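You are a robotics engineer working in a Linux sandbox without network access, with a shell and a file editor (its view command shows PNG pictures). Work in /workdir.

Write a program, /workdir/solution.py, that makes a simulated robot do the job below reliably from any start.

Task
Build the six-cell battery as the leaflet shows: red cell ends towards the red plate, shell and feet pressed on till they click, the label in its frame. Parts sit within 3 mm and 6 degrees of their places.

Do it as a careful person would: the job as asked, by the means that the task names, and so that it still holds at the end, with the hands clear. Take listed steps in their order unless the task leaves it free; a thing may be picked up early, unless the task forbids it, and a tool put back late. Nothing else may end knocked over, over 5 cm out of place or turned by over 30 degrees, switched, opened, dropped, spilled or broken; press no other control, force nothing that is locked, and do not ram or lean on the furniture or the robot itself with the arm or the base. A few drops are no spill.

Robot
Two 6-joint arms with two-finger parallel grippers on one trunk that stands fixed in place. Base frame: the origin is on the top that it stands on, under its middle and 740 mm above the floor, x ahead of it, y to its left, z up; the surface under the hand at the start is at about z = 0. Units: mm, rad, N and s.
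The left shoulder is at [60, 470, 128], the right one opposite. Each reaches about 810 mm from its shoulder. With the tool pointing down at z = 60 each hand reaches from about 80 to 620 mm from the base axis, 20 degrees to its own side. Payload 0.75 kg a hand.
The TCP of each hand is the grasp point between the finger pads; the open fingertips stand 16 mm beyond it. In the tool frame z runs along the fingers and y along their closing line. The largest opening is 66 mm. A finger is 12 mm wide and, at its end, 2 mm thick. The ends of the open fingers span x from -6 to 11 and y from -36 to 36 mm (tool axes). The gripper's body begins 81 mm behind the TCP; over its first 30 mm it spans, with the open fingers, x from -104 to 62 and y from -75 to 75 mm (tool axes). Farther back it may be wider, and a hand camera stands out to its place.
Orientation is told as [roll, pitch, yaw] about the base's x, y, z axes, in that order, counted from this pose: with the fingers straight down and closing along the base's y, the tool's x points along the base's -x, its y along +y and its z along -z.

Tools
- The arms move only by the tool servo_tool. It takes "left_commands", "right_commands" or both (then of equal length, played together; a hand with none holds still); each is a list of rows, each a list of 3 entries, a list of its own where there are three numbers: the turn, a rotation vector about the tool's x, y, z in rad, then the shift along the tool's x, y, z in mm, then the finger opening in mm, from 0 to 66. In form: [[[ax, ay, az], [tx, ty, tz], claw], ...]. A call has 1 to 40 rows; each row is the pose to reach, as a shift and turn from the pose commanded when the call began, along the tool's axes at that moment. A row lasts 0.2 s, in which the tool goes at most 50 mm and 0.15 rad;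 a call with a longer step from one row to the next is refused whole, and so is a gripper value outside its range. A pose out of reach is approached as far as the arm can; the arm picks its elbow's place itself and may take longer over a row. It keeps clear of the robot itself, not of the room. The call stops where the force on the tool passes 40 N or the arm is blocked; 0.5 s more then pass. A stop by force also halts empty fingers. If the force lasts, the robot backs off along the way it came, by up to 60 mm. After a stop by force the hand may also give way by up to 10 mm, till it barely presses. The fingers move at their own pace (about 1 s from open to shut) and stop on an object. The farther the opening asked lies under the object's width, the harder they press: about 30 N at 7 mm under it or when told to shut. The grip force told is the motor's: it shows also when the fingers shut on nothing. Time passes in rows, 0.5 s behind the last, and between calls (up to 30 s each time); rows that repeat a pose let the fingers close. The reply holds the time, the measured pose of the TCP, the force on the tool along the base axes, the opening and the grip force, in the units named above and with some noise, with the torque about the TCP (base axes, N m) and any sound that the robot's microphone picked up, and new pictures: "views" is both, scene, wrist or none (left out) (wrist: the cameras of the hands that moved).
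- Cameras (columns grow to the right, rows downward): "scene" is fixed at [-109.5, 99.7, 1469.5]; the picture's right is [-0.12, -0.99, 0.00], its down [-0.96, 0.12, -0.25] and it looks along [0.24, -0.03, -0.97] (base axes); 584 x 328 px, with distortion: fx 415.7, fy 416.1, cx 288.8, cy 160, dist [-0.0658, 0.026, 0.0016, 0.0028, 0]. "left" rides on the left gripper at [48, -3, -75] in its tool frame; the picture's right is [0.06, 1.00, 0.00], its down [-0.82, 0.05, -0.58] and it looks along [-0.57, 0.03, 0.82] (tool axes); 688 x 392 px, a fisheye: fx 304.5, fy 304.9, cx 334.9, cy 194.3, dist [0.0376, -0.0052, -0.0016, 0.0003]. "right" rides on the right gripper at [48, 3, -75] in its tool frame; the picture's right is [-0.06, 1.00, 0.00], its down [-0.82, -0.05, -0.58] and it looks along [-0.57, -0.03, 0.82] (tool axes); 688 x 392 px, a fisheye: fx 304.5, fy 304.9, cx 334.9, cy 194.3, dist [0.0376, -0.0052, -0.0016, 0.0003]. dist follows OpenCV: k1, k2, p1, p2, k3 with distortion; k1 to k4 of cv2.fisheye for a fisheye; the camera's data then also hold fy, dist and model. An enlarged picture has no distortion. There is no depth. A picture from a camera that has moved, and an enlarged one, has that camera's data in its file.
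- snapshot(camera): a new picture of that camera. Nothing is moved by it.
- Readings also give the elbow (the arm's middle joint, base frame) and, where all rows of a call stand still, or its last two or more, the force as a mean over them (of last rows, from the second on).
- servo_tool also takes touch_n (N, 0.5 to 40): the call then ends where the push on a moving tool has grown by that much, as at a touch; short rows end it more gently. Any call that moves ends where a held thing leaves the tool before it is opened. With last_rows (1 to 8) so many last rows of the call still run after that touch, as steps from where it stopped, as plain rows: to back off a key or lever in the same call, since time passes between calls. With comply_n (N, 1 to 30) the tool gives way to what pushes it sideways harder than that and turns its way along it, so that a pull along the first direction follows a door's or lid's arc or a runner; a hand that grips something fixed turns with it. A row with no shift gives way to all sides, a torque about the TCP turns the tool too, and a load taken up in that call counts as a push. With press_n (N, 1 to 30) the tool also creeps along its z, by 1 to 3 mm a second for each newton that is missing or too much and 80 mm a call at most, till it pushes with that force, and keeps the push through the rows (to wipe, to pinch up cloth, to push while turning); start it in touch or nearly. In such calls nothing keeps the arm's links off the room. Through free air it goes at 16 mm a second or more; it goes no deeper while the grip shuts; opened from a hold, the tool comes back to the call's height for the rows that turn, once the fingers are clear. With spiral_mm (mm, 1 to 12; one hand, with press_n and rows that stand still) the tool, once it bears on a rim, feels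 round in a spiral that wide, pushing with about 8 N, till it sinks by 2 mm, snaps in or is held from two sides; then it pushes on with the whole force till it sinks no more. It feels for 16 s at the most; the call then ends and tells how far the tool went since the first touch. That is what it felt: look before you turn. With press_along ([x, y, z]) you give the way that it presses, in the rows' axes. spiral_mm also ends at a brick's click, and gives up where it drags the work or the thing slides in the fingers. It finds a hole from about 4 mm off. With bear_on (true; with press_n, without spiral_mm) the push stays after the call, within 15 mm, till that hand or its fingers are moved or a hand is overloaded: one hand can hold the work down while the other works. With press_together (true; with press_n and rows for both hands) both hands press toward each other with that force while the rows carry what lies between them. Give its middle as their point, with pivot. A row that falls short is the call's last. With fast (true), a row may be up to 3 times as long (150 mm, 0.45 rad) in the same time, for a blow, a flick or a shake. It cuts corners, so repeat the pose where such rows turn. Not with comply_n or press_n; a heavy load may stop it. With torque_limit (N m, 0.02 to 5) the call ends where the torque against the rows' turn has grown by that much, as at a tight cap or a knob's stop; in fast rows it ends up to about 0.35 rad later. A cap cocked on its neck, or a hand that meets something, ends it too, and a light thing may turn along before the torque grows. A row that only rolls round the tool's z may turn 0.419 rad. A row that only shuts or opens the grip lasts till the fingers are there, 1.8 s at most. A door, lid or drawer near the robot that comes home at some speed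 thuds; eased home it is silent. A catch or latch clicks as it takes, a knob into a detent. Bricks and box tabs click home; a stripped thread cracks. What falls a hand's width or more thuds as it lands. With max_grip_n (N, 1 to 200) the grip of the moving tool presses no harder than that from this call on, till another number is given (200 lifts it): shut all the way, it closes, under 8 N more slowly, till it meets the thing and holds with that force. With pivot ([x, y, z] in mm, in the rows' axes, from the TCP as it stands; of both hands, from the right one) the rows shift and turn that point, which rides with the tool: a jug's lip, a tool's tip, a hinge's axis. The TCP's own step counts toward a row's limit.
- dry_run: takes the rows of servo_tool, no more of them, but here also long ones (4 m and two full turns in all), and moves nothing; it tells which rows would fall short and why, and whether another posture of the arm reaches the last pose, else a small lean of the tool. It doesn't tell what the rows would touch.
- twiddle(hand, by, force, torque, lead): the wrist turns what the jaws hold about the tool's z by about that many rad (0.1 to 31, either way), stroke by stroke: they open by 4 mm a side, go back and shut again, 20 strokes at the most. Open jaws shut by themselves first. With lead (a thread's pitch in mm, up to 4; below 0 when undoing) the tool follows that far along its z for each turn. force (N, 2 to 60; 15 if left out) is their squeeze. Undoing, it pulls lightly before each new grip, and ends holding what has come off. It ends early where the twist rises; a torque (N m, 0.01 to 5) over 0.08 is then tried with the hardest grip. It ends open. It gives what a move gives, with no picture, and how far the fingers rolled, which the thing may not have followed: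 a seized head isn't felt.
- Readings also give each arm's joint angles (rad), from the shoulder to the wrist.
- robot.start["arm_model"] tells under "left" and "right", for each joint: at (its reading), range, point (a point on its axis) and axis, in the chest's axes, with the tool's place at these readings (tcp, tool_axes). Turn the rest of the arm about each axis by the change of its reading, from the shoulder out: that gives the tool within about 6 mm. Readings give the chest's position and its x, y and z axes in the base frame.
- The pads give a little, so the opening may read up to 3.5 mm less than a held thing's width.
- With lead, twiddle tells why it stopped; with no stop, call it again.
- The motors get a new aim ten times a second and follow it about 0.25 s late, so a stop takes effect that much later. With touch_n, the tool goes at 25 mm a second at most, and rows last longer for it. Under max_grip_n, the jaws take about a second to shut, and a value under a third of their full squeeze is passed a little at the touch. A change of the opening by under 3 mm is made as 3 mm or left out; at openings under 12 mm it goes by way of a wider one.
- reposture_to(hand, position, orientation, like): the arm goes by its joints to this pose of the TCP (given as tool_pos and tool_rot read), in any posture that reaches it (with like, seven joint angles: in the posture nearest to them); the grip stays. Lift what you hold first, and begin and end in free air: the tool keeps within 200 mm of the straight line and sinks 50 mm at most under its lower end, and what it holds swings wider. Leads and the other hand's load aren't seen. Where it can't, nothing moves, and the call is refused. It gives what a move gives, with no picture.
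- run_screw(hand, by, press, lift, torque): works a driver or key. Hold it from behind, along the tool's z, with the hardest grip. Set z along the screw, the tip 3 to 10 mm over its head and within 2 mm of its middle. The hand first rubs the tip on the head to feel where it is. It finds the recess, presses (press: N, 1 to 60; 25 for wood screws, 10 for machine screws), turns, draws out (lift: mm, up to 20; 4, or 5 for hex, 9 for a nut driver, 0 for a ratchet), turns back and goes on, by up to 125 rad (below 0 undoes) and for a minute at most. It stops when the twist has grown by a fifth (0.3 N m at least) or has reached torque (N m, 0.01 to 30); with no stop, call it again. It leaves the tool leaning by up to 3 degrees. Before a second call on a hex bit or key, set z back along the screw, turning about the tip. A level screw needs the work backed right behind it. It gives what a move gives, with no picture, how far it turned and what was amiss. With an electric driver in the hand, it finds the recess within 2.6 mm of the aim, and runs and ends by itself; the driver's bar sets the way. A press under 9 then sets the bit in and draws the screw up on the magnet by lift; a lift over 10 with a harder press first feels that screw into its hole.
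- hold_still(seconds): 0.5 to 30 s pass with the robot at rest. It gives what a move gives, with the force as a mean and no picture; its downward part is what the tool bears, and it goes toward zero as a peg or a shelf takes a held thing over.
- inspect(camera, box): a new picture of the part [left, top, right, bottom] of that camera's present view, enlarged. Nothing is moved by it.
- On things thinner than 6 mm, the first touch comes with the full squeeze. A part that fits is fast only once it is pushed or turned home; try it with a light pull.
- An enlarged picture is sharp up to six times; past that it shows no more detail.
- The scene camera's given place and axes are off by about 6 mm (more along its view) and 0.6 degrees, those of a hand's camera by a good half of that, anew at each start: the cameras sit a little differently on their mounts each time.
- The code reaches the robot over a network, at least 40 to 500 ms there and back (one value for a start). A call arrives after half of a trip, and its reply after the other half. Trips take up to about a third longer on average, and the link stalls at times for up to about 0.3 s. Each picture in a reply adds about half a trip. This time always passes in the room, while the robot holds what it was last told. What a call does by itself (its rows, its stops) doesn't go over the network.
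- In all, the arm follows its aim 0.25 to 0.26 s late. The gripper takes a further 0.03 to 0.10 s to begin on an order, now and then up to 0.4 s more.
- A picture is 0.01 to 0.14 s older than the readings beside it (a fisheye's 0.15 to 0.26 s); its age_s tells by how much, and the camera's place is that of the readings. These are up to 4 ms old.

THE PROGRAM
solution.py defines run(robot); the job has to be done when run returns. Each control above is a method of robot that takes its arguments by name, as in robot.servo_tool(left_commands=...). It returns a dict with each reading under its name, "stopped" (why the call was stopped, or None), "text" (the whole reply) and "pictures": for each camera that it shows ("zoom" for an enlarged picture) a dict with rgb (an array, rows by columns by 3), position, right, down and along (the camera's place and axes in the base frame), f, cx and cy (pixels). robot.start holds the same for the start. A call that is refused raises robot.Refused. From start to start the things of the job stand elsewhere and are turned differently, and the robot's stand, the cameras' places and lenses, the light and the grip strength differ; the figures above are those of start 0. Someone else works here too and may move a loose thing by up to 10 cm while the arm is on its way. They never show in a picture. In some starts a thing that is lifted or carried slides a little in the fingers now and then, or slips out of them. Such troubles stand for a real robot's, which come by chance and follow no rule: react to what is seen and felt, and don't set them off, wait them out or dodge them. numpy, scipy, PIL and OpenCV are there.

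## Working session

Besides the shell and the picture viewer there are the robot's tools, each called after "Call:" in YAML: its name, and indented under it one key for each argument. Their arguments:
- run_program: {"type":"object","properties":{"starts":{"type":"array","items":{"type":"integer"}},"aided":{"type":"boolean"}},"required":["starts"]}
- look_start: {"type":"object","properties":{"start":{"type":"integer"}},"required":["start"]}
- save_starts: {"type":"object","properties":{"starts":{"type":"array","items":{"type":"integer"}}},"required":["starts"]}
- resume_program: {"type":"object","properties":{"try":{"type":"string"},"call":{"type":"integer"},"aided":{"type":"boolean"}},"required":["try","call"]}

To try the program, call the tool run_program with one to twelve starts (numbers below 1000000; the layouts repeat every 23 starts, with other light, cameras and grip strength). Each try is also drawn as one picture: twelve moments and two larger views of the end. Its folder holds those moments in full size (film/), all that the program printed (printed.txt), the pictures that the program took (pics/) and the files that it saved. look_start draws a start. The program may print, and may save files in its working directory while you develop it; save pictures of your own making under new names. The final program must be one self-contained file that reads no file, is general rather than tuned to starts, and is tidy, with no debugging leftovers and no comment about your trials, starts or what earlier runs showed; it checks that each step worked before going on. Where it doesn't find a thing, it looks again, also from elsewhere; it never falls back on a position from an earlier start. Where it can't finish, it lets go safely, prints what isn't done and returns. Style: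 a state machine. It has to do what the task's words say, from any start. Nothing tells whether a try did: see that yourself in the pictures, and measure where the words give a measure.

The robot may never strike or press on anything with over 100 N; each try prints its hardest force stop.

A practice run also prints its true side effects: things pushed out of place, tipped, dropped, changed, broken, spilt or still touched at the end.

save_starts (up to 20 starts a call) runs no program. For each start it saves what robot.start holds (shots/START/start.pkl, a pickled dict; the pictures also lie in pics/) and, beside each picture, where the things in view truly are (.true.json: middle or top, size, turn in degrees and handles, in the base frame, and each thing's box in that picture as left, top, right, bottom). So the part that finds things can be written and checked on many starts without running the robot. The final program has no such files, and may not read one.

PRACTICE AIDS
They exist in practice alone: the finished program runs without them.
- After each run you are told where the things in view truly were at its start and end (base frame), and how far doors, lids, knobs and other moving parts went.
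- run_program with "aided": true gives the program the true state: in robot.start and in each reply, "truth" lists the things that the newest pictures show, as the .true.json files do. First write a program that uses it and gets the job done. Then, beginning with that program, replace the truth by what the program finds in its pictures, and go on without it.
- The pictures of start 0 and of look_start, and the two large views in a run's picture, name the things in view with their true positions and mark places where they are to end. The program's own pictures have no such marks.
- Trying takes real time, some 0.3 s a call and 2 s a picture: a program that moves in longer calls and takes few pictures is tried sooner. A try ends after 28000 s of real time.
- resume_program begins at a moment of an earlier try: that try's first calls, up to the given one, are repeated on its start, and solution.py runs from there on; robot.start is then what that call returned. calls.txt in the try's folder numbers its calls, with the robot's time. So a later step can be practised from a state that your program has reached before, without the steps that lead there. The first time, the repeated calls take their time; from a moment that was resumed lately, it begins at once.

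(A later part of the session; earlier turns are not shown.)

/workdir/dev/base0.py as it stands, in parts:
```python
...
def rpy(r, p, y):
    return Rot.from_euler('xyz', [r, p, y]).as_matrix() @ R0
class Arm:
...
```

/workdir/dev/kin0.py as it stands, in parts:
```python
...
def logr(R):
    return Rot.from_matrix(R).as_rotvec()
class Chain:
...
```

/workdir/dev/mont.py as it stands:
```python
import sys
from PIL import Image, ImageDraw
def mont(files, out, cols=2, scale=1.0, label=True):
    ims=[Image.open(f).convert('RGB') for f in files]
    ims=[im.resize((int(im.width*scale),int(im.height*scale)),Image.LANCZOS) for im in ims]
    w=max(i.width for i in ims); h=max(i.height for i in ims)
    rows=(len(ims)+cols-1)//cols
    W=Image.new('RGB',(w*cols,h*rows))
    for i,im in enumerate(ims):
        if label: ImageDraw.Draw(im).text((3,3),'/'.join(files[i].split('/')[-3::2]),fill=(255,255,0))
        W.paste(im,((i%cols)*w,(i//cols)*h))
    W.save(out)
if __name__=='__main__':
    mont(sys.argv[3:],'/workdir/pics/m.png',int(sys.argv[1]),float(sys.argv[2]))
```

Call:
run_program:
  starts: [5]

```text
start 5: the program ran to its end; ended at 239 s after 104 calls; force stops 0; side effects: none; picture: runs/005_start5/film.png
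truly, at the start (base frame, mm): round cell middle [391.0, 330.0, 9.0], turned 52.0 degrees; round cell middle [109.0, 151.0, 9.0], turned 163.0 degrees; round cell middle [224.0, 225.0, 15.0], turned -23.0 degrees; round cell middle [289.0, 360.0, 9.0], turned -33.0 degrees; round cell middle [374.0, -53.0, 9.0], turned 116.0 degrees; round cell middle [460.0, 198.0, 9.0], turned 48.0 degrees; black contact plate middle [370.0, 131.0, 15.0], turned -95.0 degrees; white contact plate middle [379.0, 231.0, 15.0], turned -95.0 degrees; white contact plate middle [366.0, 82.0, 15.0], turned -95.0 degrees; red contact plate middle [375.0, 181.0, 15.0], turned -95.0 degrees; green protection board middle [213.0, -330.0, 12.0], turned -31.0 degrees; yellow connector middle [343.0, -308.0, 15.0], turned 154.0 degrees; rating label middle [467.0, -143.0, 75.0], turned -87.0 degrees; upper shell middle [438.0, -422.0, 16.0], turned 65.0 degrees; rubber foot middle [393.0, -185.0, 4.0], turned -38.0 degrees; lower shell middle [275.0, -100.0, 15.0], turned -90.0 degrees
truly, at the end (base frame, mm): round cell middle [391.0, 330.0, 9.0], turned 52.0 degrees; round cell middle [109.0, 151.0, 9.0], turned 163.0 degrees; round cell middle [224.0, 225.0, 15.0], turned -23.0 degrees; round cell middle [289.0, 360.0, 9.0], turned -33.0 degrees; round cell middle [374.0, -53.0, 9.0], turned 116.0 degrees; round cell middle [460.0, 198.0, 9.0], turned 48.0 degrees; black contact plate middle [370.0, 131.0, 15.0], turned -95.0 degrees; white contact plate middle [379.0, 231.0, 15.0], turned -95.0 degrees; white contact plate middle [366.0, 82.0, 15.0], turned -95.0 degrees; red contact plate middle [375.0, 181.0, 15.0], turned -95.0 degrees; green protection board middle [213.0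, -330.0, 12.0], turned -31.0 degrees; yellow connector middle [343.0, -308.0, 15.0], turned 154.0 degrees; rating label middle [467.0, -143.0, 75.0], turned -87.0 degrees; upper shell middle [438.0, -422.0, 16.0], turned 65.0 degrees; rubber foot middle [393.0, -185.0, 4.0], turned -38.0 degrees; rubber foot middle [193.0, -590.0, 4.0], turned 37.0 degrees
0.1 1. ] q-qc mrad [-2.7  2.6 -7.2 -0.5  5.5 -3.6] F [1.5, 2.5, 0.4]
[270, -100, 138] t 202.1 fkerr [ 0.3 -0.3  0.3] p-cmd [1.3 0.7 0.6] q-qc mrad [-1.6  4.2 -8.2 -0.5  4.8 -2.5] F [2.1, 1.7, 1.2]
[269, -100, 138] t 203.4 fkerr [0.7 0.1 0.6] p-cmd [2.1 0.6 0.3] q-qc mrad [ -2.9   6.6 -10.6  -1.5   6.6  -3.6] F [2.3, 3.0, 2.1]
[270, 80, 140] t 205.2 fkerr [-0.2  0.  -0.1] p-cmd [  3.5 -35.5   4.9] q-qc mrad [-28.2 -24.9  -1.9  -1.1  24.7 -30.4] F [-5.5, -10.7, -3.5]
    hold t 206.6 fkerr [-0.   0.2  0.6] p-cmd [  3.5 -35.3   5.1] q-qc mrad [-28.  -28.5   4.4  -1.2  19.8 -30.2] F [-4.3, -10.9, -3.2]
    hold t 208.4 fkerr [0.  0.1 0. ] p-cmd [  3.4 -35.2   5.1] q-qc mrad [-27.8 -29.    5.4  -1.2  19.2 -32. ] F [-3.8, -9.6, -2.4]
    hold t 212.2 fkerr [ 0.3  0.1 -0.3] p-cmd [  3.3 -35.    4.9] q-qc mrad [-27.5 -29.    6.2  -1.2  18.4 -31.7] F [-3.3, -7.4, -1.8]
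[270, 80, 100] t 213.4 fkerr [0.2 0.2 0.2] p-cmd [  2.9 -36.2 -13.1] q-qc mrad [ -27.6 -280.2  584.1   -1.6 -274.1  -29.9] F [5.1, 11.3, 1.8]
    hold t 214.8 fkerr [ 0.  -0.  -0.5] p-cmd [  2.9 -36.3 -13. ] q-qc mrad [ -27.6 -280.1  583.5   -1.6 -273.6  -30. ] F [3.3, 10.1, 1.3]
    hold t 216.6 fkerr [ 0.5  0.  -0.3] p-cmd [  2.8 -36.5 -13.3] q-qc mrad [ -27.6 -239.5  502.3   -1.6 -233.1  -29.9] F [4.4, 10.8, 0.8]
    hold t 220.5 fkerr [0.6 0.4 0.1] p-cmd [  2.8 -36.6 -12.9] q-qc mrad [ -27.3 -240.4  502.7   -2.5 -232.9  -29.7] F [3.9, 8.4, 1.2]
[200, -250, 100] t 223.3 fkerr [ 0.2 -0.   0.4] p-cmd [  0.7 -33.3  -0.5] q-qc mrad [-79.9 -85.9  81.2   1.   11.8 -80.4] F [2.3, 5.7, 0.3]
    hold t 224.6 fkerr [-0.1 -0.3  0.1] p-cmd [  0.6 -33.6  -0.7] q-qc mrad [-80.4 -86.6  82.5   1.   11.1 -80.8] F [2.7, 4.7, -0.2]
    hold t 226.4 fkerr [ 0.1 -0.1  0.2] p-cmd [  0.4 -33.8  -0.8] q-qc mrad [-80.2 -87.4  83.6   1.1  10.9 -78.7] F [2.2, 3.8, 0.4]
    hold t 230.3 fkerr [0.1 0.2 0.2] p-cmd [  0.3 -34.2  -0.9] q-qc mrad [-80.9 -88.6  85.    1.   10.6 -79.4] F [1.8, 3.5, -0.8]
[200, -250, 140] t 231.6 fkerr [0.1 0.1 0.2] p-cmd [ -1.5 -36.9  -4.3] q-qc mrad [-81.9 -93.2  95.7   1.1  10.9 -82.3] F [0.2, 1.9, -4.3]
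    hold t 232.9 fkerr [-0.  -0.1  0.2] p-cmd [ -1.4 -36.7  -3.8] q-qc mrad [-81.4 -94.9  95.4   0.7  10.2 -81.6] F [0.2, 1.5, -3.0]
    hold t 234.7 fkerr [-0.1  0.  -0.1] p-cmd [ -1.  -36.3  -3. ] q-qc mrad [-82.2 -94.4  92.2   1.4  12.1 -82.7] F [1.8, 1.2, -3.0]
    hold t 238.5 fkerr [-0.1 -0.3  0. ] p-cmd [ -0.9 -35.9  -2.1] q-qc mrad [-81.2 -96.1  90.4   1.   12.8 -81.5] F [2.0, 2.1, -2.1]
```

```bash
cd /workdir; sed -e 's/fkerr \[[^]]*\]//' runs/005_start5/printed.txt | head -88 | cut -c1-150
```

```text
[270, -100, 100] t 1.7  p-cmd [1.2 1.2 8.3] q-qc mrad [ -0.2 -12.9  -9.8  -2.    7.8   0.4] F [1.6, -0.4, 1.8]
    hold t 3.0  p-cmd [1.1 1.1 7.9] q-qc mrad [ -0.1 -13.   -8.4  -2.    6.4   0.5] F [0.0, 0.2, 2.1]
    hold t 4.3  p-cmd [1.  1.1 7.5] q-qc mrad [  0.6 -11.6  -9.   -3.1   7.4   1.5] F [-0.1, 0.5, 1.2]
    hold t 6.1  p-cmd [0.9 1.  7. ] q-qc mrad [ -0.1 -10.9  -8.3  -1.2   7.    0.2] F [0.1, -0.2, 1.7]
    hold t 9.0  p-cmd [0.4 0.8 6.3] q-qc mrad [  0.9 -11.   -5.7  -1.7   5.4   1.4] F [-0.9, -0.6, 1.6]
    hold t 13.8  p-cmd [0.3 0.9 5.5] q-qc mrad [ 1.7 -8.9 -6.  -2.8  5.4  2.5] F [-0.6, -1.6, 0.6]
    hold t 22.6  p-cmd [0.2 0.7 4.3] q-qc mrad [ 1.3 -6.7 -5.2 -2.   5.   1.9] F [0.3, -1.5, 0.5]
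    hold t 39.5  p-cmd [0.1 0.7 3. ] q-qc mrad [ 1.5 -4.  -4.5 -2.1  4.   0.2] F [-0.2, -0.4, 0.5]
[270, -100, 140] t 40.8  p-cmd [ -1.   -0.3 -14.6] q-qc mrad [ 2.8 27.6  9.9 -2.4 -8.9  3.2] F [1.1, 0.3, -4.6]
    hold t 42.1  p-cmd [ -0.8  -0.1 -14. ] q-qc mrad [ 2.2 26.8  8.9 -1.4 -8.9  2.3] F [0.3, 1.6, -3.7]
    hold t 43.4  p-cmd [ -0.6   0.  -13.4] q-qc mrad [ 2.3 26.6  7.1 -2.3 -7.4  2.7] F [1.3, 1.5, -3.2]
    hold t 45.2  p-cmd [ -0.7   0.2 -12.8] q-qc mrad [ 2.2 25.4  6.9 -1.3 -7.7  2.4] F [0.7, 0.9, -2.4]
    hold t 48.0  p-cmd [ -0.7   0.7 -11.6] q-qc mrad [ 3.4 24.6  3.9 -2.5 -5.8  3.9] F [0.9, 2.6, -3.1]
    hold t 52.9  p-cmd [ -0.8   1.  -10.2] q-qc mrad [ 4.1 21.8  3.1 -2.8 -5.8  2.7] F [-0.1, 2.0, -1.5]
    hold t 61.7  p-cmd [-0.6  1.  -8.2] q-qc mrad [ 3.6 17.6  2.4 -2.6 -5.4  2.1] F [1.4, 2.1, -0.6]
    hold t 78.5  p-cmd [-0.9  1.2 -6.1] q-qc mrad [ 4.1 14.1  0.4 -2.  -2.9  2.5] F [1.2, 1.8, -1.1]
[270, -60, 140] t 79.7  p-cmd [-1.5 -0.2  2.9] q-qc mrad [  3.3 -10.6   6.6  -1.3  -4.6   3.4] F [-2.2, -6.1, -2.4]
    hold t 81.1  p-cmd [-1.4  0.6  3.2] q-qc mrad [ 3.9 -8.1  1.7 -1.3 -2.2  4. ] F [-3.6, -6.6, -1.4]
    hold t 83.0  p-cmd [-1.4  0.9  3.3] q-qc mrad [ 4.2 -7.2  0.  -1.3 -1.4  4.3] F [-3.4, -5.4, -1.6]
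    hold t 86.8  p-cmd [-1.4  1.2  3.2] q-qc mrad [ 4.5 -6.2 -1.2 -1.3 -1.1  4.6] F [-2.4, -3.5, -1.0]
[270, -100, 140] t 88.1  p-cmd [-3.4  3.9 -8.1] q-qc mrad [ 12.1  28.5 -13.8  -1.4  10.8  15.3] F [3.8, 7.7, 0.1]
    hold t 89.4  p-cmd [-3.4  3.9 -8.1] q-qc mrad [ 12.5  26.7 -11.2  -2.2   7.3  15.9] F [2.6, 6.2, 0.3]
    hold t 91.3  p-cmd [-3.5  3.7 -8. ] q-qc mrad [ 12.4  25.9 -10.4  -2.2   7.2  15.8] F [2.4, 5.0, 0.3]
    hold t 95.1  p-cmd [-3.5  3.4 -7.4] q-qc mrad [11.7 23.4 -8.8 -1.3  6.4 14.8] F [3.0, 4.9, -0.5]
[310, -100, 140] t 96.3  p-cmd [-3.9 -0.9  5. ] q-qc mrad [  7.  -19.6  12.5  -2.   -2.7  10.4] F [-3.6, -6.1, -1.8]
    hold t 97.7  p-cmd [-3.7 -0.8  5.2] q-qc mrad [  6.8 -19.   11.1  -2.   -1.7  10.1] F [-4.1, -6.3, -0.4]
    hold t 99.5  p-cmd [-3.5 -0.6  5.3] q-qc mrad [  6.7 -18.2   9.4  -2.   -1.   10. ] F [-3.8, -4.0, -2.2]
    hold t 103.3  p-cmd [-3.1 -0.5  5.2] q-qc mrad [  6.  -17.1   8.1  -2.   -0.7   9.4] F [-3.1, -4.2, -1.0]
[270, -100, 140] t 104.5  p-cmd [ 0.   1.7 -9.2] q-qc mrad [ 2.3 27.3 -8.4 -0.8  4.7  2.4] F [4.7, 6.7, 0.0]
    hold t 105.9  p-cmd [-0.2  1.6 -9.1] q-qc mrad [ 2.6 26.6 -7.7 -0.8  4.8  2.7] F [4.0, 6.4, 1.2]
    hold t 107.7  p-cmd [-0.4  1.5 -8.9] q-qc mrad [ 2.9 25.9 -7.2 -0.8  5.1  3. ] F [3.4, 5.0, 0.0]
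    hold t 111.5  p-cmd [-0.5  1.4 -8.2] q-qc mrad [ 3.3 23.1 -5.6 -1.5  3.5  3.6] F [3.0, 4.7, -0.2]
[270, -100, 140] t 113.1  p-cmd [-0.5  1.4 -7.9] q-qc mrad [ 3.5 23.  -6.5 -1.8  4.7 12.8] F [2.0, 2.1, -1.6]
    hold t 114.4  p-cmd [-0.3  1.4 -7.7] q-qc mrad [ 3.1 23.1 -7.4 -1.8  5.4 12.4] F [1.9, 2.0, -2.0]
    hold t 116.3  p-cmd [-0.4  1.4 -7.4] q-qc mrad [ 3.9 21.8 -6.5 -3.3  4.4 12.6] F [1.6, 1.9, -2.4]
    hold t 120.1  p-cmd [-0.6  1.3 -6.9] q-qc mrad [ 3.3 20.4 -6.1 -1.2  4.8  6.5] F [1.7, 3.0, -0.4]
[270, -100, 140] t 121.7  p-cmd [ 0.   0.8 -6.8] q-qc mrad [ 2.1 19.3 -4.8 -2.5  3.8 -4.5] F [2.3, 5.3, 0.3]
    hold t 123.0  p-cmd [ 0.   0.6 -6.7] q-qc mrad [ 1.8 18.6 -4.2 -2.5  3.8 -4.7] F [2.7, 5.4, 0.0]
    hold t 124.9  p-cmd [ 0.   0.4 -6.6] q-qc mrad [ 1.6 18.  -3.6 -2.5  3.8 -4.9] F [2.4, 4.9, -0.3]
    hold t 128.7  p-cmd [ 0.2  0.1 -6.2] q-qc mrad [ 0.6 16.6 -2.9 -1.9  3.7 -4. ] F [1.8, 3.4, -1.1]
[270, -100, 140] t 130.3  p-cmd [ 0.4 -0.5  3.8] q-qc mrad [  2.5 -12.2   3.   -8.5  -4.7   4.5] F [-4.4, -5.6, -1.7]
    hold t 131.6  p-cmd [ 0.5 -0.4  3.9] q-qc mrad [  2.2 -13.3   4.2  -8.1  -7.    4.3] F [-4.1, -4.9, -2.0]
    hold t 133.5  p-cmd [ 0.2 -0.5  4. ] q-qc mrad [ 1.6 -9.5 -0.9 -5.9  1.2  4. ] F [-3.7, -5.3, -1.5]
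    hold t 137.3  p-cmd [ 0.6 -0.2  4.2] q-qc mrad [ 1.3 -8.  -3.9 -5.9  2.8  4.1] F [-3.3, -5.0, -1.2]
[270, -100, 140] t 139.0  p-cmd [ 1.8  1.1 -9.3] q-qc mrad [-1.5 28.2 -9.4 -1.9  4.4 -7.2] F [4.1, 6.1, 0.4]
    hold t 140.3  p-cmd [ 1.7  0.9 -9.2] q-qc mrad [-1.6 27.4 -8.6 -1.9  4.3 -7.2] F [3.8, 7.1, 0.3]
    hold t 142.2  p-cmd [ 1.6  0.8 -9. ] q-qc mrad [-1.1 26.5 -7.9 -2.8  4.1 -6.5] F [3.7, 6.1, -0.3]
    hold t 146.0  p-cmd [ 1.3  0.9 -8.5] q-qc mrad [-0.8 24.8 -7.1 -1.7  3.2 -6.5] F [3.4, 5.5, 0.0]
[270, -100, 140] t 147.7  p-cmd [ 1.   1.1 -8.2] q-qc mrad [  2.2  25.8 -10.   -7.7   7.3  10.2] F [3.6, 7.0, -0.2]
    hold t 149.1  p-cmd [ 1.1  1.1 -8.5] q-qc mrad [ 1.2 24.3 -6.2 -4.9  1.7  6.2] F [3.4, 5.3, 0.3]
    hold t 151.2  p-cmd [ 1.   0.9 -8.3] q-qc mrad [ 1.1 23.4 -5.7 -4.9  2.1  6.2] F [3.3, 5.6, -0.7]
    hold t 155.0  p-cmd [ 0.7  0.4 -7.9] q-qc mrad [ 0.4 20.3 -2.6 -3.3  0.6  4.7] F [2.9, 3.6, -0.5]
[270, -100, 140] t 156.7  p-cmd [-0.6 -1.5  3.7] q-qc mrad [  2.  -15.1   9.2  -5.4  -5.1   3.1] F [-3.7, -6.4, -1.4]
    hold t 158.0  p-cmd [-0.5 -1.3  3.9] q-qc mrad [  2.  -14.5   7.7  -5.4  -4.2   3.1] F [-2.2, -5.9, -1.7]
    hold t 159.8  p-cmd [-0.4 -1.1  4. ] q-qc mrad [  2.  -13.8   6.4  -5.4  -3.6   3.1] F [-2.1, -5.1, -0.8]
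    hold t 163.6  p-cmd [-0.4 -0.6  3.9] q-qc mrad [  3.4 -13.    5.5  -7.2  -4.5   4.9] F [-2.3, -3.7, -0.9]
[270, -100, 138] t 164.9  p-cmd [-0.4 -0.6  5.8] q-qc mrad [  3.4 -14.4   1.   -7.2   1.3   4.9] F [0.2, 0.1, 1.7]
[270, -100, 136] t 166.2  p-cmd [-0.4 -0.1  6.3] q-qc mrad [  2.8 -12.4  -3.5  -4.5   5.4   3.7] F [-1.5, -2.0, 0.5]
[270, -100, 134] t 167.5  p-cmd [-0.1  0.   7.6] q-qc mrad [  1.5 -12.   -8.5  -2.7  11.    4. ] F [-0.4, -0.9, 1.5]
[270, -100, 132] t 168.7  p-cmd [ 0.1 -0.4  7.2] q-qc mrad [  0.6 -12.7  -6.2  -2.7   9.3   3.2] F [1.2, 1.4, 3.3]
[270, -100, 130] t 169.9  p-cmd [ 0.2 -0.2  8. ] q-qc mrad [  0.1 -13.8  -7.3  -1.7   9.8   2.5] F [0.9, 0.3, 2.8]
[270, -100, 128] t 171.2  p-cmd [0.4 0.3 8. ] q-qc mrad [  0.9 -13.4  -7.9  -3.    8.1   3.6] F [-0.3, -0.3, 2.1]
[270, -100, 126] t 172.4  p-cmd [ 0.  -0.4  7.3] q-qc mrad [  0.6 -13.8  -4.9  -2.2   8.3   3.1] F [-0.5, -0.8, 2.4]
[270, -100, 124] t 173.7  p-cmd [0.7 0.3 6.8] q-qc mrad [ -0.1 -10.5  -8.1  -2.2   8.1   2.5] F [0.2, 0.3, 3.5]
[270, -100, 122] t 174.9  p-cmd [0.7 0.6 6.6] q-qc mrad [ -0.2 -10.7  -7.   -1.2   5.6   2.1] F [0.1, 0.4, 2.7]
[270, -100, 124] t 176.1  p-cmd [0.7 0.5 4.3] q-qc mrad [ 0.2 -7.8 -3.3 -2.2  0.7  2.7] F [-1.6, -1.3, -0.7]
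[270, -100, 126] t 177.3  p-cmd [ 0.1 -0.5  2.2] q-qc mrad [ 0.2 -6.1  1.3 -2.1  0.2  2.7] F [-2.3, -3.3, -1.3]
[270, -100, 128] t 178.6  p-cmd [-0.1 -1.3  0.4] q-qc mrad [-0.5 -4.8  5.6 -1.8 -1.8  2. ] F [-2.9, -3.4, -2.4]
[270, -100, 130] t 179.8  p-cmd [-0.3 -1.2 -0.2] q-qc mrad [-0.3 -2.6  4.4 -1.  -0.1  1.9] F [-2.3, -4.0, -1.3]
[270, -100, 132] t 181.0  p-cmd [ 0.2 -0.7 -0.6] q-qc mrad [ 0.1 -0.7  3.1 -2.8 -1.6  2.7] F [-3.1, -5.0, -1.4]
[270, -100, 134] t 182.2  p-cmd [-0.1 -0.6 -2.2] q-qc mrad [-0.   1.   6.1 -1.  -5.3  2.2] F [-2.0, -4.6, -2.3]
[270, -100, 136] t 183.5  p-cmd [ 0.1 -1.1 -2.4] q-qc mrad [-1.1  2.4  4.8 -0.7 -1.8  1. ] F [-2.3, -3.5, -1.6]
[270, -100, 138] t 184.7  p-cmd [ 0.  -0.9 -3.2] q-qc mrad [-0.2  4.5  4.5 -1.7 -1.8  2.1] F [-2.2, -3.2, -1.8]
[271, -100, 138] t 186.0  p-cmd [-0.8 -0.2 -1.8] q-qc mrad [ 1.7  3.   1.8 -0.7  0.5  3.9] F [-2.2, -4.1, -2.3]
[272, -100, 138] t 187.3  p-cmd [-1.7  0.  -1.5] q-qc mrad [ 4.4  0.6  4.2 -2.  -1.4  6.8] F [-1.8, -3.2, -1.5]
[273, -100, 138] t 188.5  p-cmd [-1.6  0.3  0.1] q-qc mrad [ 4.1 -0.7  0.7 -1.   1.8  6.3] F [-3.2, -4.6, -2.3]
[274, -100, 138] t 189.7  p-cmd [-1.2  0.1  1.6] q-qc mrad [ 3.4 -3.5 -0.4 -1.8  2.9  5.7] F [-3.5, -4.4, -2.0]
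[275, -100, 138] t 191.0  p-cmd [-2.   0.3  1.8] q-qc mrad [ 5.2 -4.4  0.3 -1.8  3.1  7.6] F [-3.3, -4.2, -1.4]
[276, -100, 138] t 192.3  p-cmd [-0.9 -0.5  2.1] q-qc mrad [ 2.  -5.1  0.2 -1.8  3.8  4.4] F [-2.3, -3.9, -1.2]
[277, -100, 138] t 193.5  p-cmd [-0.3 -0.6  2.8] q-qc mrad [ 0.2 -7.5  1.4 -0.6  1.1  2.3] F [-2.6, -5.6, -2.0]
[276, -100, 138] t 194.8  p-cmd [ 0.8 -0.4  2.9] q-qc mrad [-1.8 -5.1 -2.4 -0.6  2.6  0.3] F [-1.4, -2.9, -0.8]
[275, -100, 138] t 196.0  p-cmd [ 1.7 -0.4  2.8] q-qc mrad [-3.6 -3.6 -4.3 -0.6  2.9 -1.5] F [0.5, -0.3, 1.4]
[274, -100, 138] t 197.2  p-cmd [ 2.  -0.1  2.8] q-qc mrad [-3.9 -2.2 -6.3 -0.6  3.6 -5.8] F [0.6, 1.0, 0.1]
[273, -100, 138] t 198.5  p-cmd [ 1.2 -0.6  1.4] q-qc mrad [-2.9 -0.2 -4.5 -0.5  5.6 -3.8] F [1.9, 3.1, 1.5]
[272, -100, 138] t 199.7  p-cmd [ 1.3 -0.1  1.3] q-qc mrad [-2.5  1.5 -6.6 -0.5  6.  -3.4] F [1.1, 2.3, 1.9]
[271, -100, 138] t 200.9  p-cmd [1.5 0.1 1. ] q-qc mrad [-2.7  2.6 -7.2 -0.5  5.5 -3.6] F [1.5, 2.5, 0.4]
[270, -100, 138] t 202.1  p-cmd [1.3 0.7 0.6] q-qc mrad [-1.6  4.2 -8.2 -0.5  4.8 -2.5] F [2.1, 1.7, 1.2]
[269, -100, 138] t 203.4  p-cmd [2.1 0.6 0.3] q-qc mrad [ -2.9   6.6 -10.6  -1.5   6.6  -3.6] F [2.3, 3.0, 2.1]
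```

```bash
cd /workdir; cat dev/base0.py dev/kin0.py > solution.py; cat >> solution.py <<'EOF'
def run(robot):
    import io, contextlib
    arms = {s: Arm(robot, s) for s in ('left', 'right')}
    ch = {s: Chain(robot.start, s) for s in arms}
    rng = np.random.default_rng(1)
    log = [robot.start]
    def go(s, p, R, **k):
        A = arms[s]
        with contextlib.redirect_stdout(io.StringIO()):
            n = int(np.ceil(np.linalg.norm(logr(A.cR.T @ R)) / 3.0))
            r = A.go(p, R, **k)
        if r['stopped']: print(r['text'])
        return r
    jig = np.array([275., 0, 10])
    for s, sg in (('right', -1), ('left', 1)):
        o = 'left' if s == 'right' else 'right'
        go(o, [250, -sg * 420, 250], rpy(0, 0, 0))
        n = 0
        poses = []
        while len(poses) < 26:
            yaw = rng.uniform(-1.7, 1.7) - sg * 0.4
            R = Rot.from_euler('z', yaw).as_matrix() @ rpy(rng.uniform(-.25, .25), rng.uniform(-0.15, 0.55), 0)
            d = rng.uniform(190, 330)
            look = R @ np.array([-0.38, 0, 0.92])
            cam = jig + rng.uniform(-50, 50, 3) * [0.6, 1, 0] - d * look
            p = cam - R @ [48, 0, -75]
            sh = np.array([60, sg * 470, 128])
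            w = p - 200 * R[:, 2]
            if np.linalg.norm(w - sh) > 575 or p[2] < 105 or p[0] < 190 or p[0] > 350 or w[0] < 170 or w[0] > 400: continue
            poses.append((yaw, p, R))
        poses.sort(key=lambda t: t[0] + rng.uniform(-.5, .5))
        go(s, [270, sg * 100, 200], rpy(0, 0, 0))
        for yaw, p, R in poses:
            r = go(s, p, R, hold=3, views='wrist')
            r['side'] = s; r['cmd'] = (p, R); log.append(r)
        go(s, [270, sg * 100, 200], rpy(0, 0, 0))
        # small moves to and fro
        p0 = np.array([240, sg * 20, 110.])
        for d in ([0,0,0],[0,0,-20],[0,0,0],[20,0,0],[0,0,0],[-20,0,0],[0,0,0],[0,20*sg,0],[0,0,0]):
            r = go(s, p0 + d, rpy(0, 0, 0), hold=3, views='wrist'); r['side'] = s; log.append(r)
        for e in ([.1,0,0],[0,0,0],[-.1,0,0],[0,0,0],[0,.1,0],[0,0,0],[0,-.1,0],[0,0,0],[0,0,.1],[0,0,0],[0,0,-.1],[0,0,0]):
            r = go(s, p0, rpy(*e), hold=3, views='wrist'); r['side'] = s; log.append(r)
        go(s, [270, sg * 100, 200], rpy(0, 0, 0))
    pickle.dump(log, open('log.pkl', 'wb'))
EOF
```

```text
(no output)
```

Call:
run_program:
  starts: [10]

```text
start 10: the program ran to its end; ended at 185 s after 102 calls; force stops 0; side effects: none; picture: runs/006_start10/film.png
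truly, at the start (base frame, mm): round cell middle [101.0, 325.0, 9.0], turned -30.0 degrees; round cell middle [234.0, 300.0, 15.0], turned 22.0 degrees; round cell middle [65.0, 77.0, 9.0], turned 26.0 degrees; round cell middle [383.0, 483.0, 9.0], turned 107.0 degrees; round cell middle [368.0, 403.0, 15.0], turned -13.0 degrees; round cell middle [404.0, 113.0, 9.0], turned -85.0 degrees; black contact plate middle [377.0, 265.0, 15.0], turned -90.0 degrees; white contact plate middle [377.0, 365.0, 15.0], turned -90.0 degrees; white contact plate middle [377.0, 215.0, 15.0], turned -90.0 degrees; red contact plate middle [377.0, 315.0, 15.0], turned -90.0 degrees; green protection board middle [452.0, -127.0, 9.0], turned 43.0 degrees; yellow connector middle [415.0, -455.0, 15.0], turned 106.0 degrees; rating label middle [363.0, 0.0, 75.0], turned -88.0 degrees; upper shell middle [479.0, -316.0, 16.0], turned -38.0 degrees; rubber foot middle [191.0, -133.0, 4.0], turned -73.0 degrees; rubber foot middle [350.0, -391.0, 14.0], turned -107.0 degrees
truly, at the end (base frame, mm): round cell middle [101.0, 325.0, 9.0], turned -30.0 degrees; round cell middle [234.0, 300.0, 15.0], turned 22.0 degrees; round cell middle [65.0, 77.0, 9.0], turned 26.0 degrees; round cell middle [383.0, 483.0, 9.0], turned 107.0 degrees; round cell middle [368.0, 403.0, 15.0], turned -13.0 degrees; round cell middle [404.0, 113.0, 9.0], turned -85.0 degrees; black contact plate middle [377.0, 265.0, 15.0], turned -90.0 degrees; white contact plate middle [377.0, 365.0, 15.0], turned -90.0 degrees; white contact plate middle [377.0, 215.0, 15.0], turned -90.0 degrees; red contact plate middle [377.0, 315.0, 15.0], turned -90.0 degrees; green protection board middle [452.0, -127.0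, 9.0], turned 43.0 degrees; yellow connector middle [415.0, -455.0, 15.0], turned 106.0 degrees; rating label middle [363.0, 0.0, 75.0], turned -88.0 degrees; upper shell middle [479.0, -316.0, 16.0], turned -38.0 degrees; rubber foot middle [191.0, -133.0, 4.0], turned -73.0 degrees; rubber foot middle [350.0, -391.0, 14.0], turned -107.0 degrees
```

```bash
cd /workdir; ls runs/*10; ls runs/*10/pics | wc -l
```

```text
calls.txt
film
film.png
log.pkl
pics
printed.txt
solution.py
194
```

```bash
cd /workdir; python3 dev/mont.py 4 0.72 $(ls runs/006_start10/pics/*_right.png | sed -n 2,25p)
```

```text
(no output)
```

View /workdir/pics/m.png

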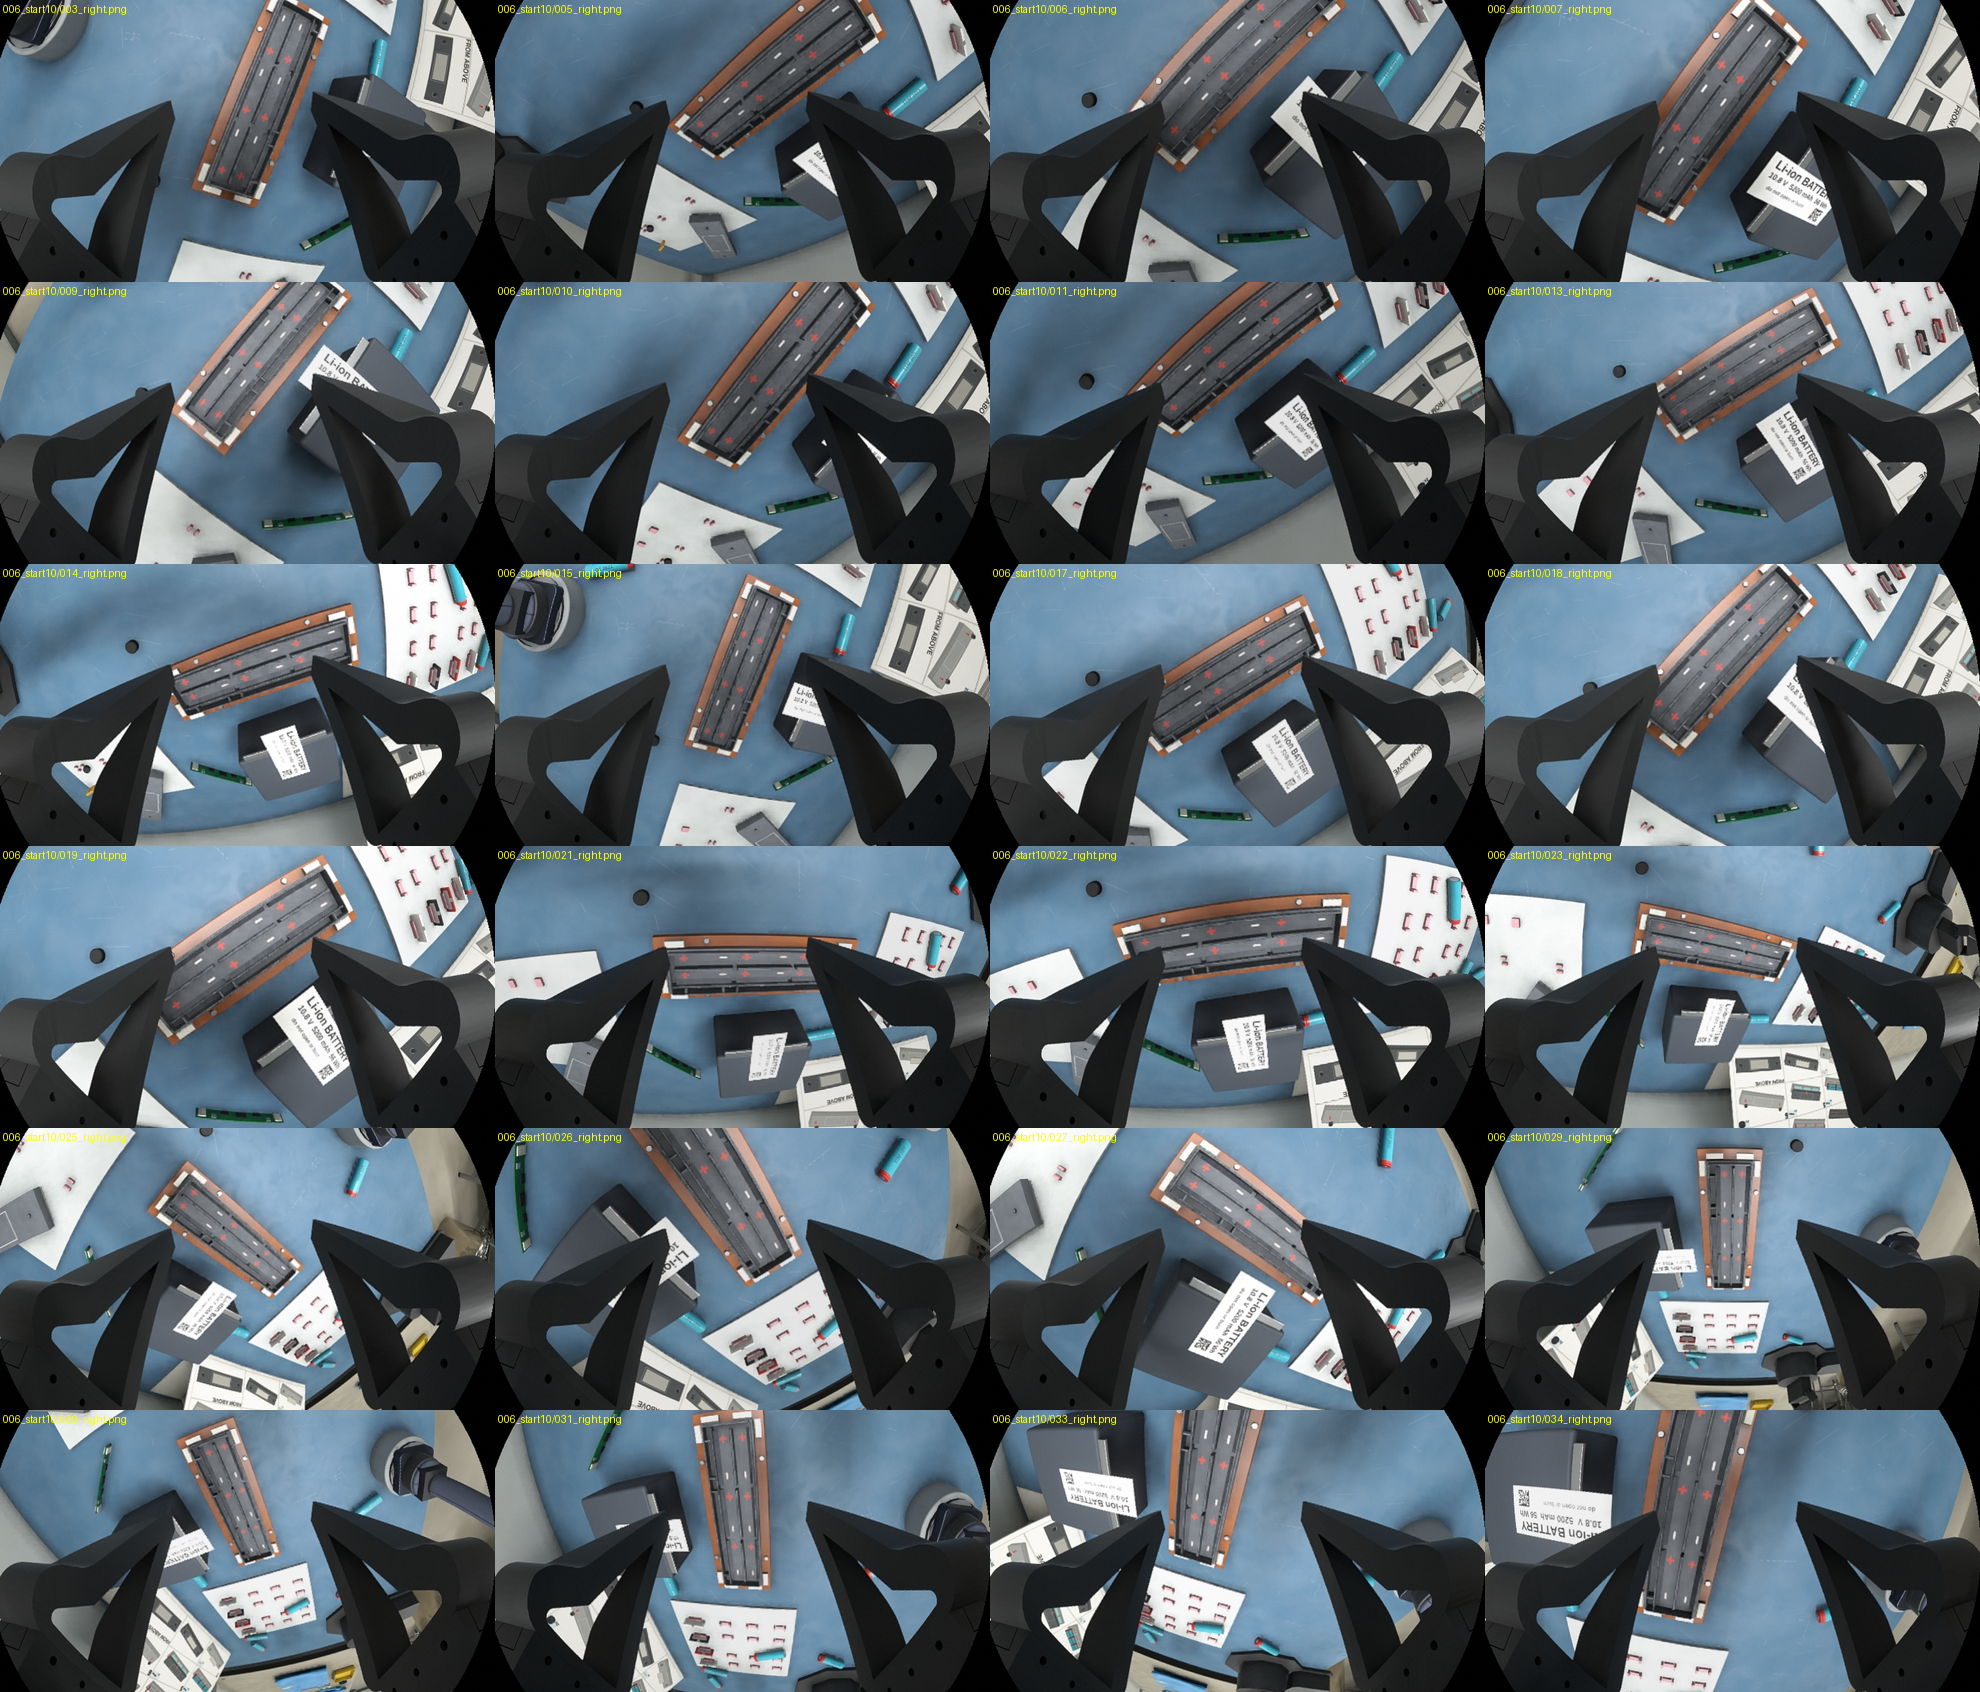

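```bash
cd /workdir; cat > dev/cam0.py <<'EOF'
import numpy as np, cv2, pickle, json
from scipy.spatial.transform import Rotation as Rot
class Cam:
    def __init__(s, d):
        s.rgb = d.get('rgb'); s.f = d['f']; s.fy = d.get('fy', d['f']); s.cx = d['cx']; s.cy = d['cy']
        s.k = np.array(d['dist']) if 'dist' in d else None
        s.model = d.get('model')
        U, _, V = np.linalg.svd(np.array([d['right'], d['down'], d['along']]).T)
        s.R = U @ V; s.p = np.array(d['position'], float)
    def pix(s, X):
        X = np.asarray(X, float)
        if s.model == 'fisheye':
            r = np.hypot(X[..., 0], X[..., 1]) + 1e-12
            th = np.arctan2(r, X[..., 2]); t2 = th * th; k = s.k
            g = th * (1 + t2 * (k[0] + t2 * (k[1] + t2 * (k[2] + t2 * k[3])))) / r
            x, y = X[..., 0] * g, X[..., 1] * g
        else:
            z = np.maximum(X[..., 2], 1e-3)
            x, y = X[..., 0] / z, X[..., 1] / z
        return np.stack([s.f * x + s.cx, s.fy * y + s.cy], -1)
    def ray(s, uv):
        uv = np.asarray(uv, float)
        x, y = (uv[..., 0] - s.cx) / s.f, (uv[..., 1] - s.cy) / s.fy
        if s.model == 'fisheye':
            rd = np.hypot(x, y) + 1e-12; th = rd.copy(); k = s.k
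            for _ in range(8):
                t2 = th * th
                th = rd / (1 + t2 * (k[0] + t2 * (k[1] + t2 * (k[2] + t2 * k[3]))))
            return np.stack([np.sin(th) * x / rd, np.sin(th) * y / rd, np.cos(th)], -1)
        d = np.stack([x, y, np.ones_like(x)], -1)
        return d / np.linalg.norm(d, axis=-1, keepdims=True)
    def proj(s, P, pose=None):
        p, R = pose or (s.p, s.R)
        return s.pix((np.asarray(P, float) - p) @ R)
    def plane(s, uv, z, pose=None):
        p, R = pose or (s.p, s.R)
        d = s.ray(uv) @ R.T
        return p + d * ((z - p[2]) / d[..., 2])[..., None]
def load(path):
    d = json.load(open(path + '.json')); d['rgb'] = cv2.imread(path + '.png')[..., ::-1].copy()
    return Cam(d)
EOF
cat > dev/t1.py <<'EOF'
import sys; sys.path.insert(0,'dev')
from cam0 import *
from scipy.optimize import least_squares
np.set_printoptions(precision=2,suppress=True,linewidth=180)
c=load('runs/004_start5/pics/010_zoom')
s=688/825.6
pts={'+':[(961,436),(1157,424),(1355,411),(980,495),(1165,484),(1352,472)],'-':[(1083,428),(1280,416),(1481,403),(1095,488),(1281,477),(1469,465)],'s':[(1017,372),(1415,344),(1066,560),(1393,540)]}
for k,v in pts.items():
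    uv=(np.array(v)-[825,0])*s
    P=c.plane(uv,10)
    print(k, np.c_[-(P[:,1]+100),P[:,0]-275])
EOF
python3 dev/t1.py
```

```text
+ [[ 97.46 -16.11]
 [ 26.65 -15.85]
 [-43.58 -15.9 ]
 [ 97.46   5.92]
 [ 26.67   6.1 ]
 [-43.63   5.94]]
- [[ 53.2  -16.13]
 [-17.14 -15.86]
 [-87.58 -15.84]
 [ 53.3    5.97]
 [-17.09   6.17]
 [-86.97   6.03]]
s [[ 71.62 -35.76]
 [-62.36 -36.04]
 [ 71.07  35.12]
 [-61.46  34.74]]
```

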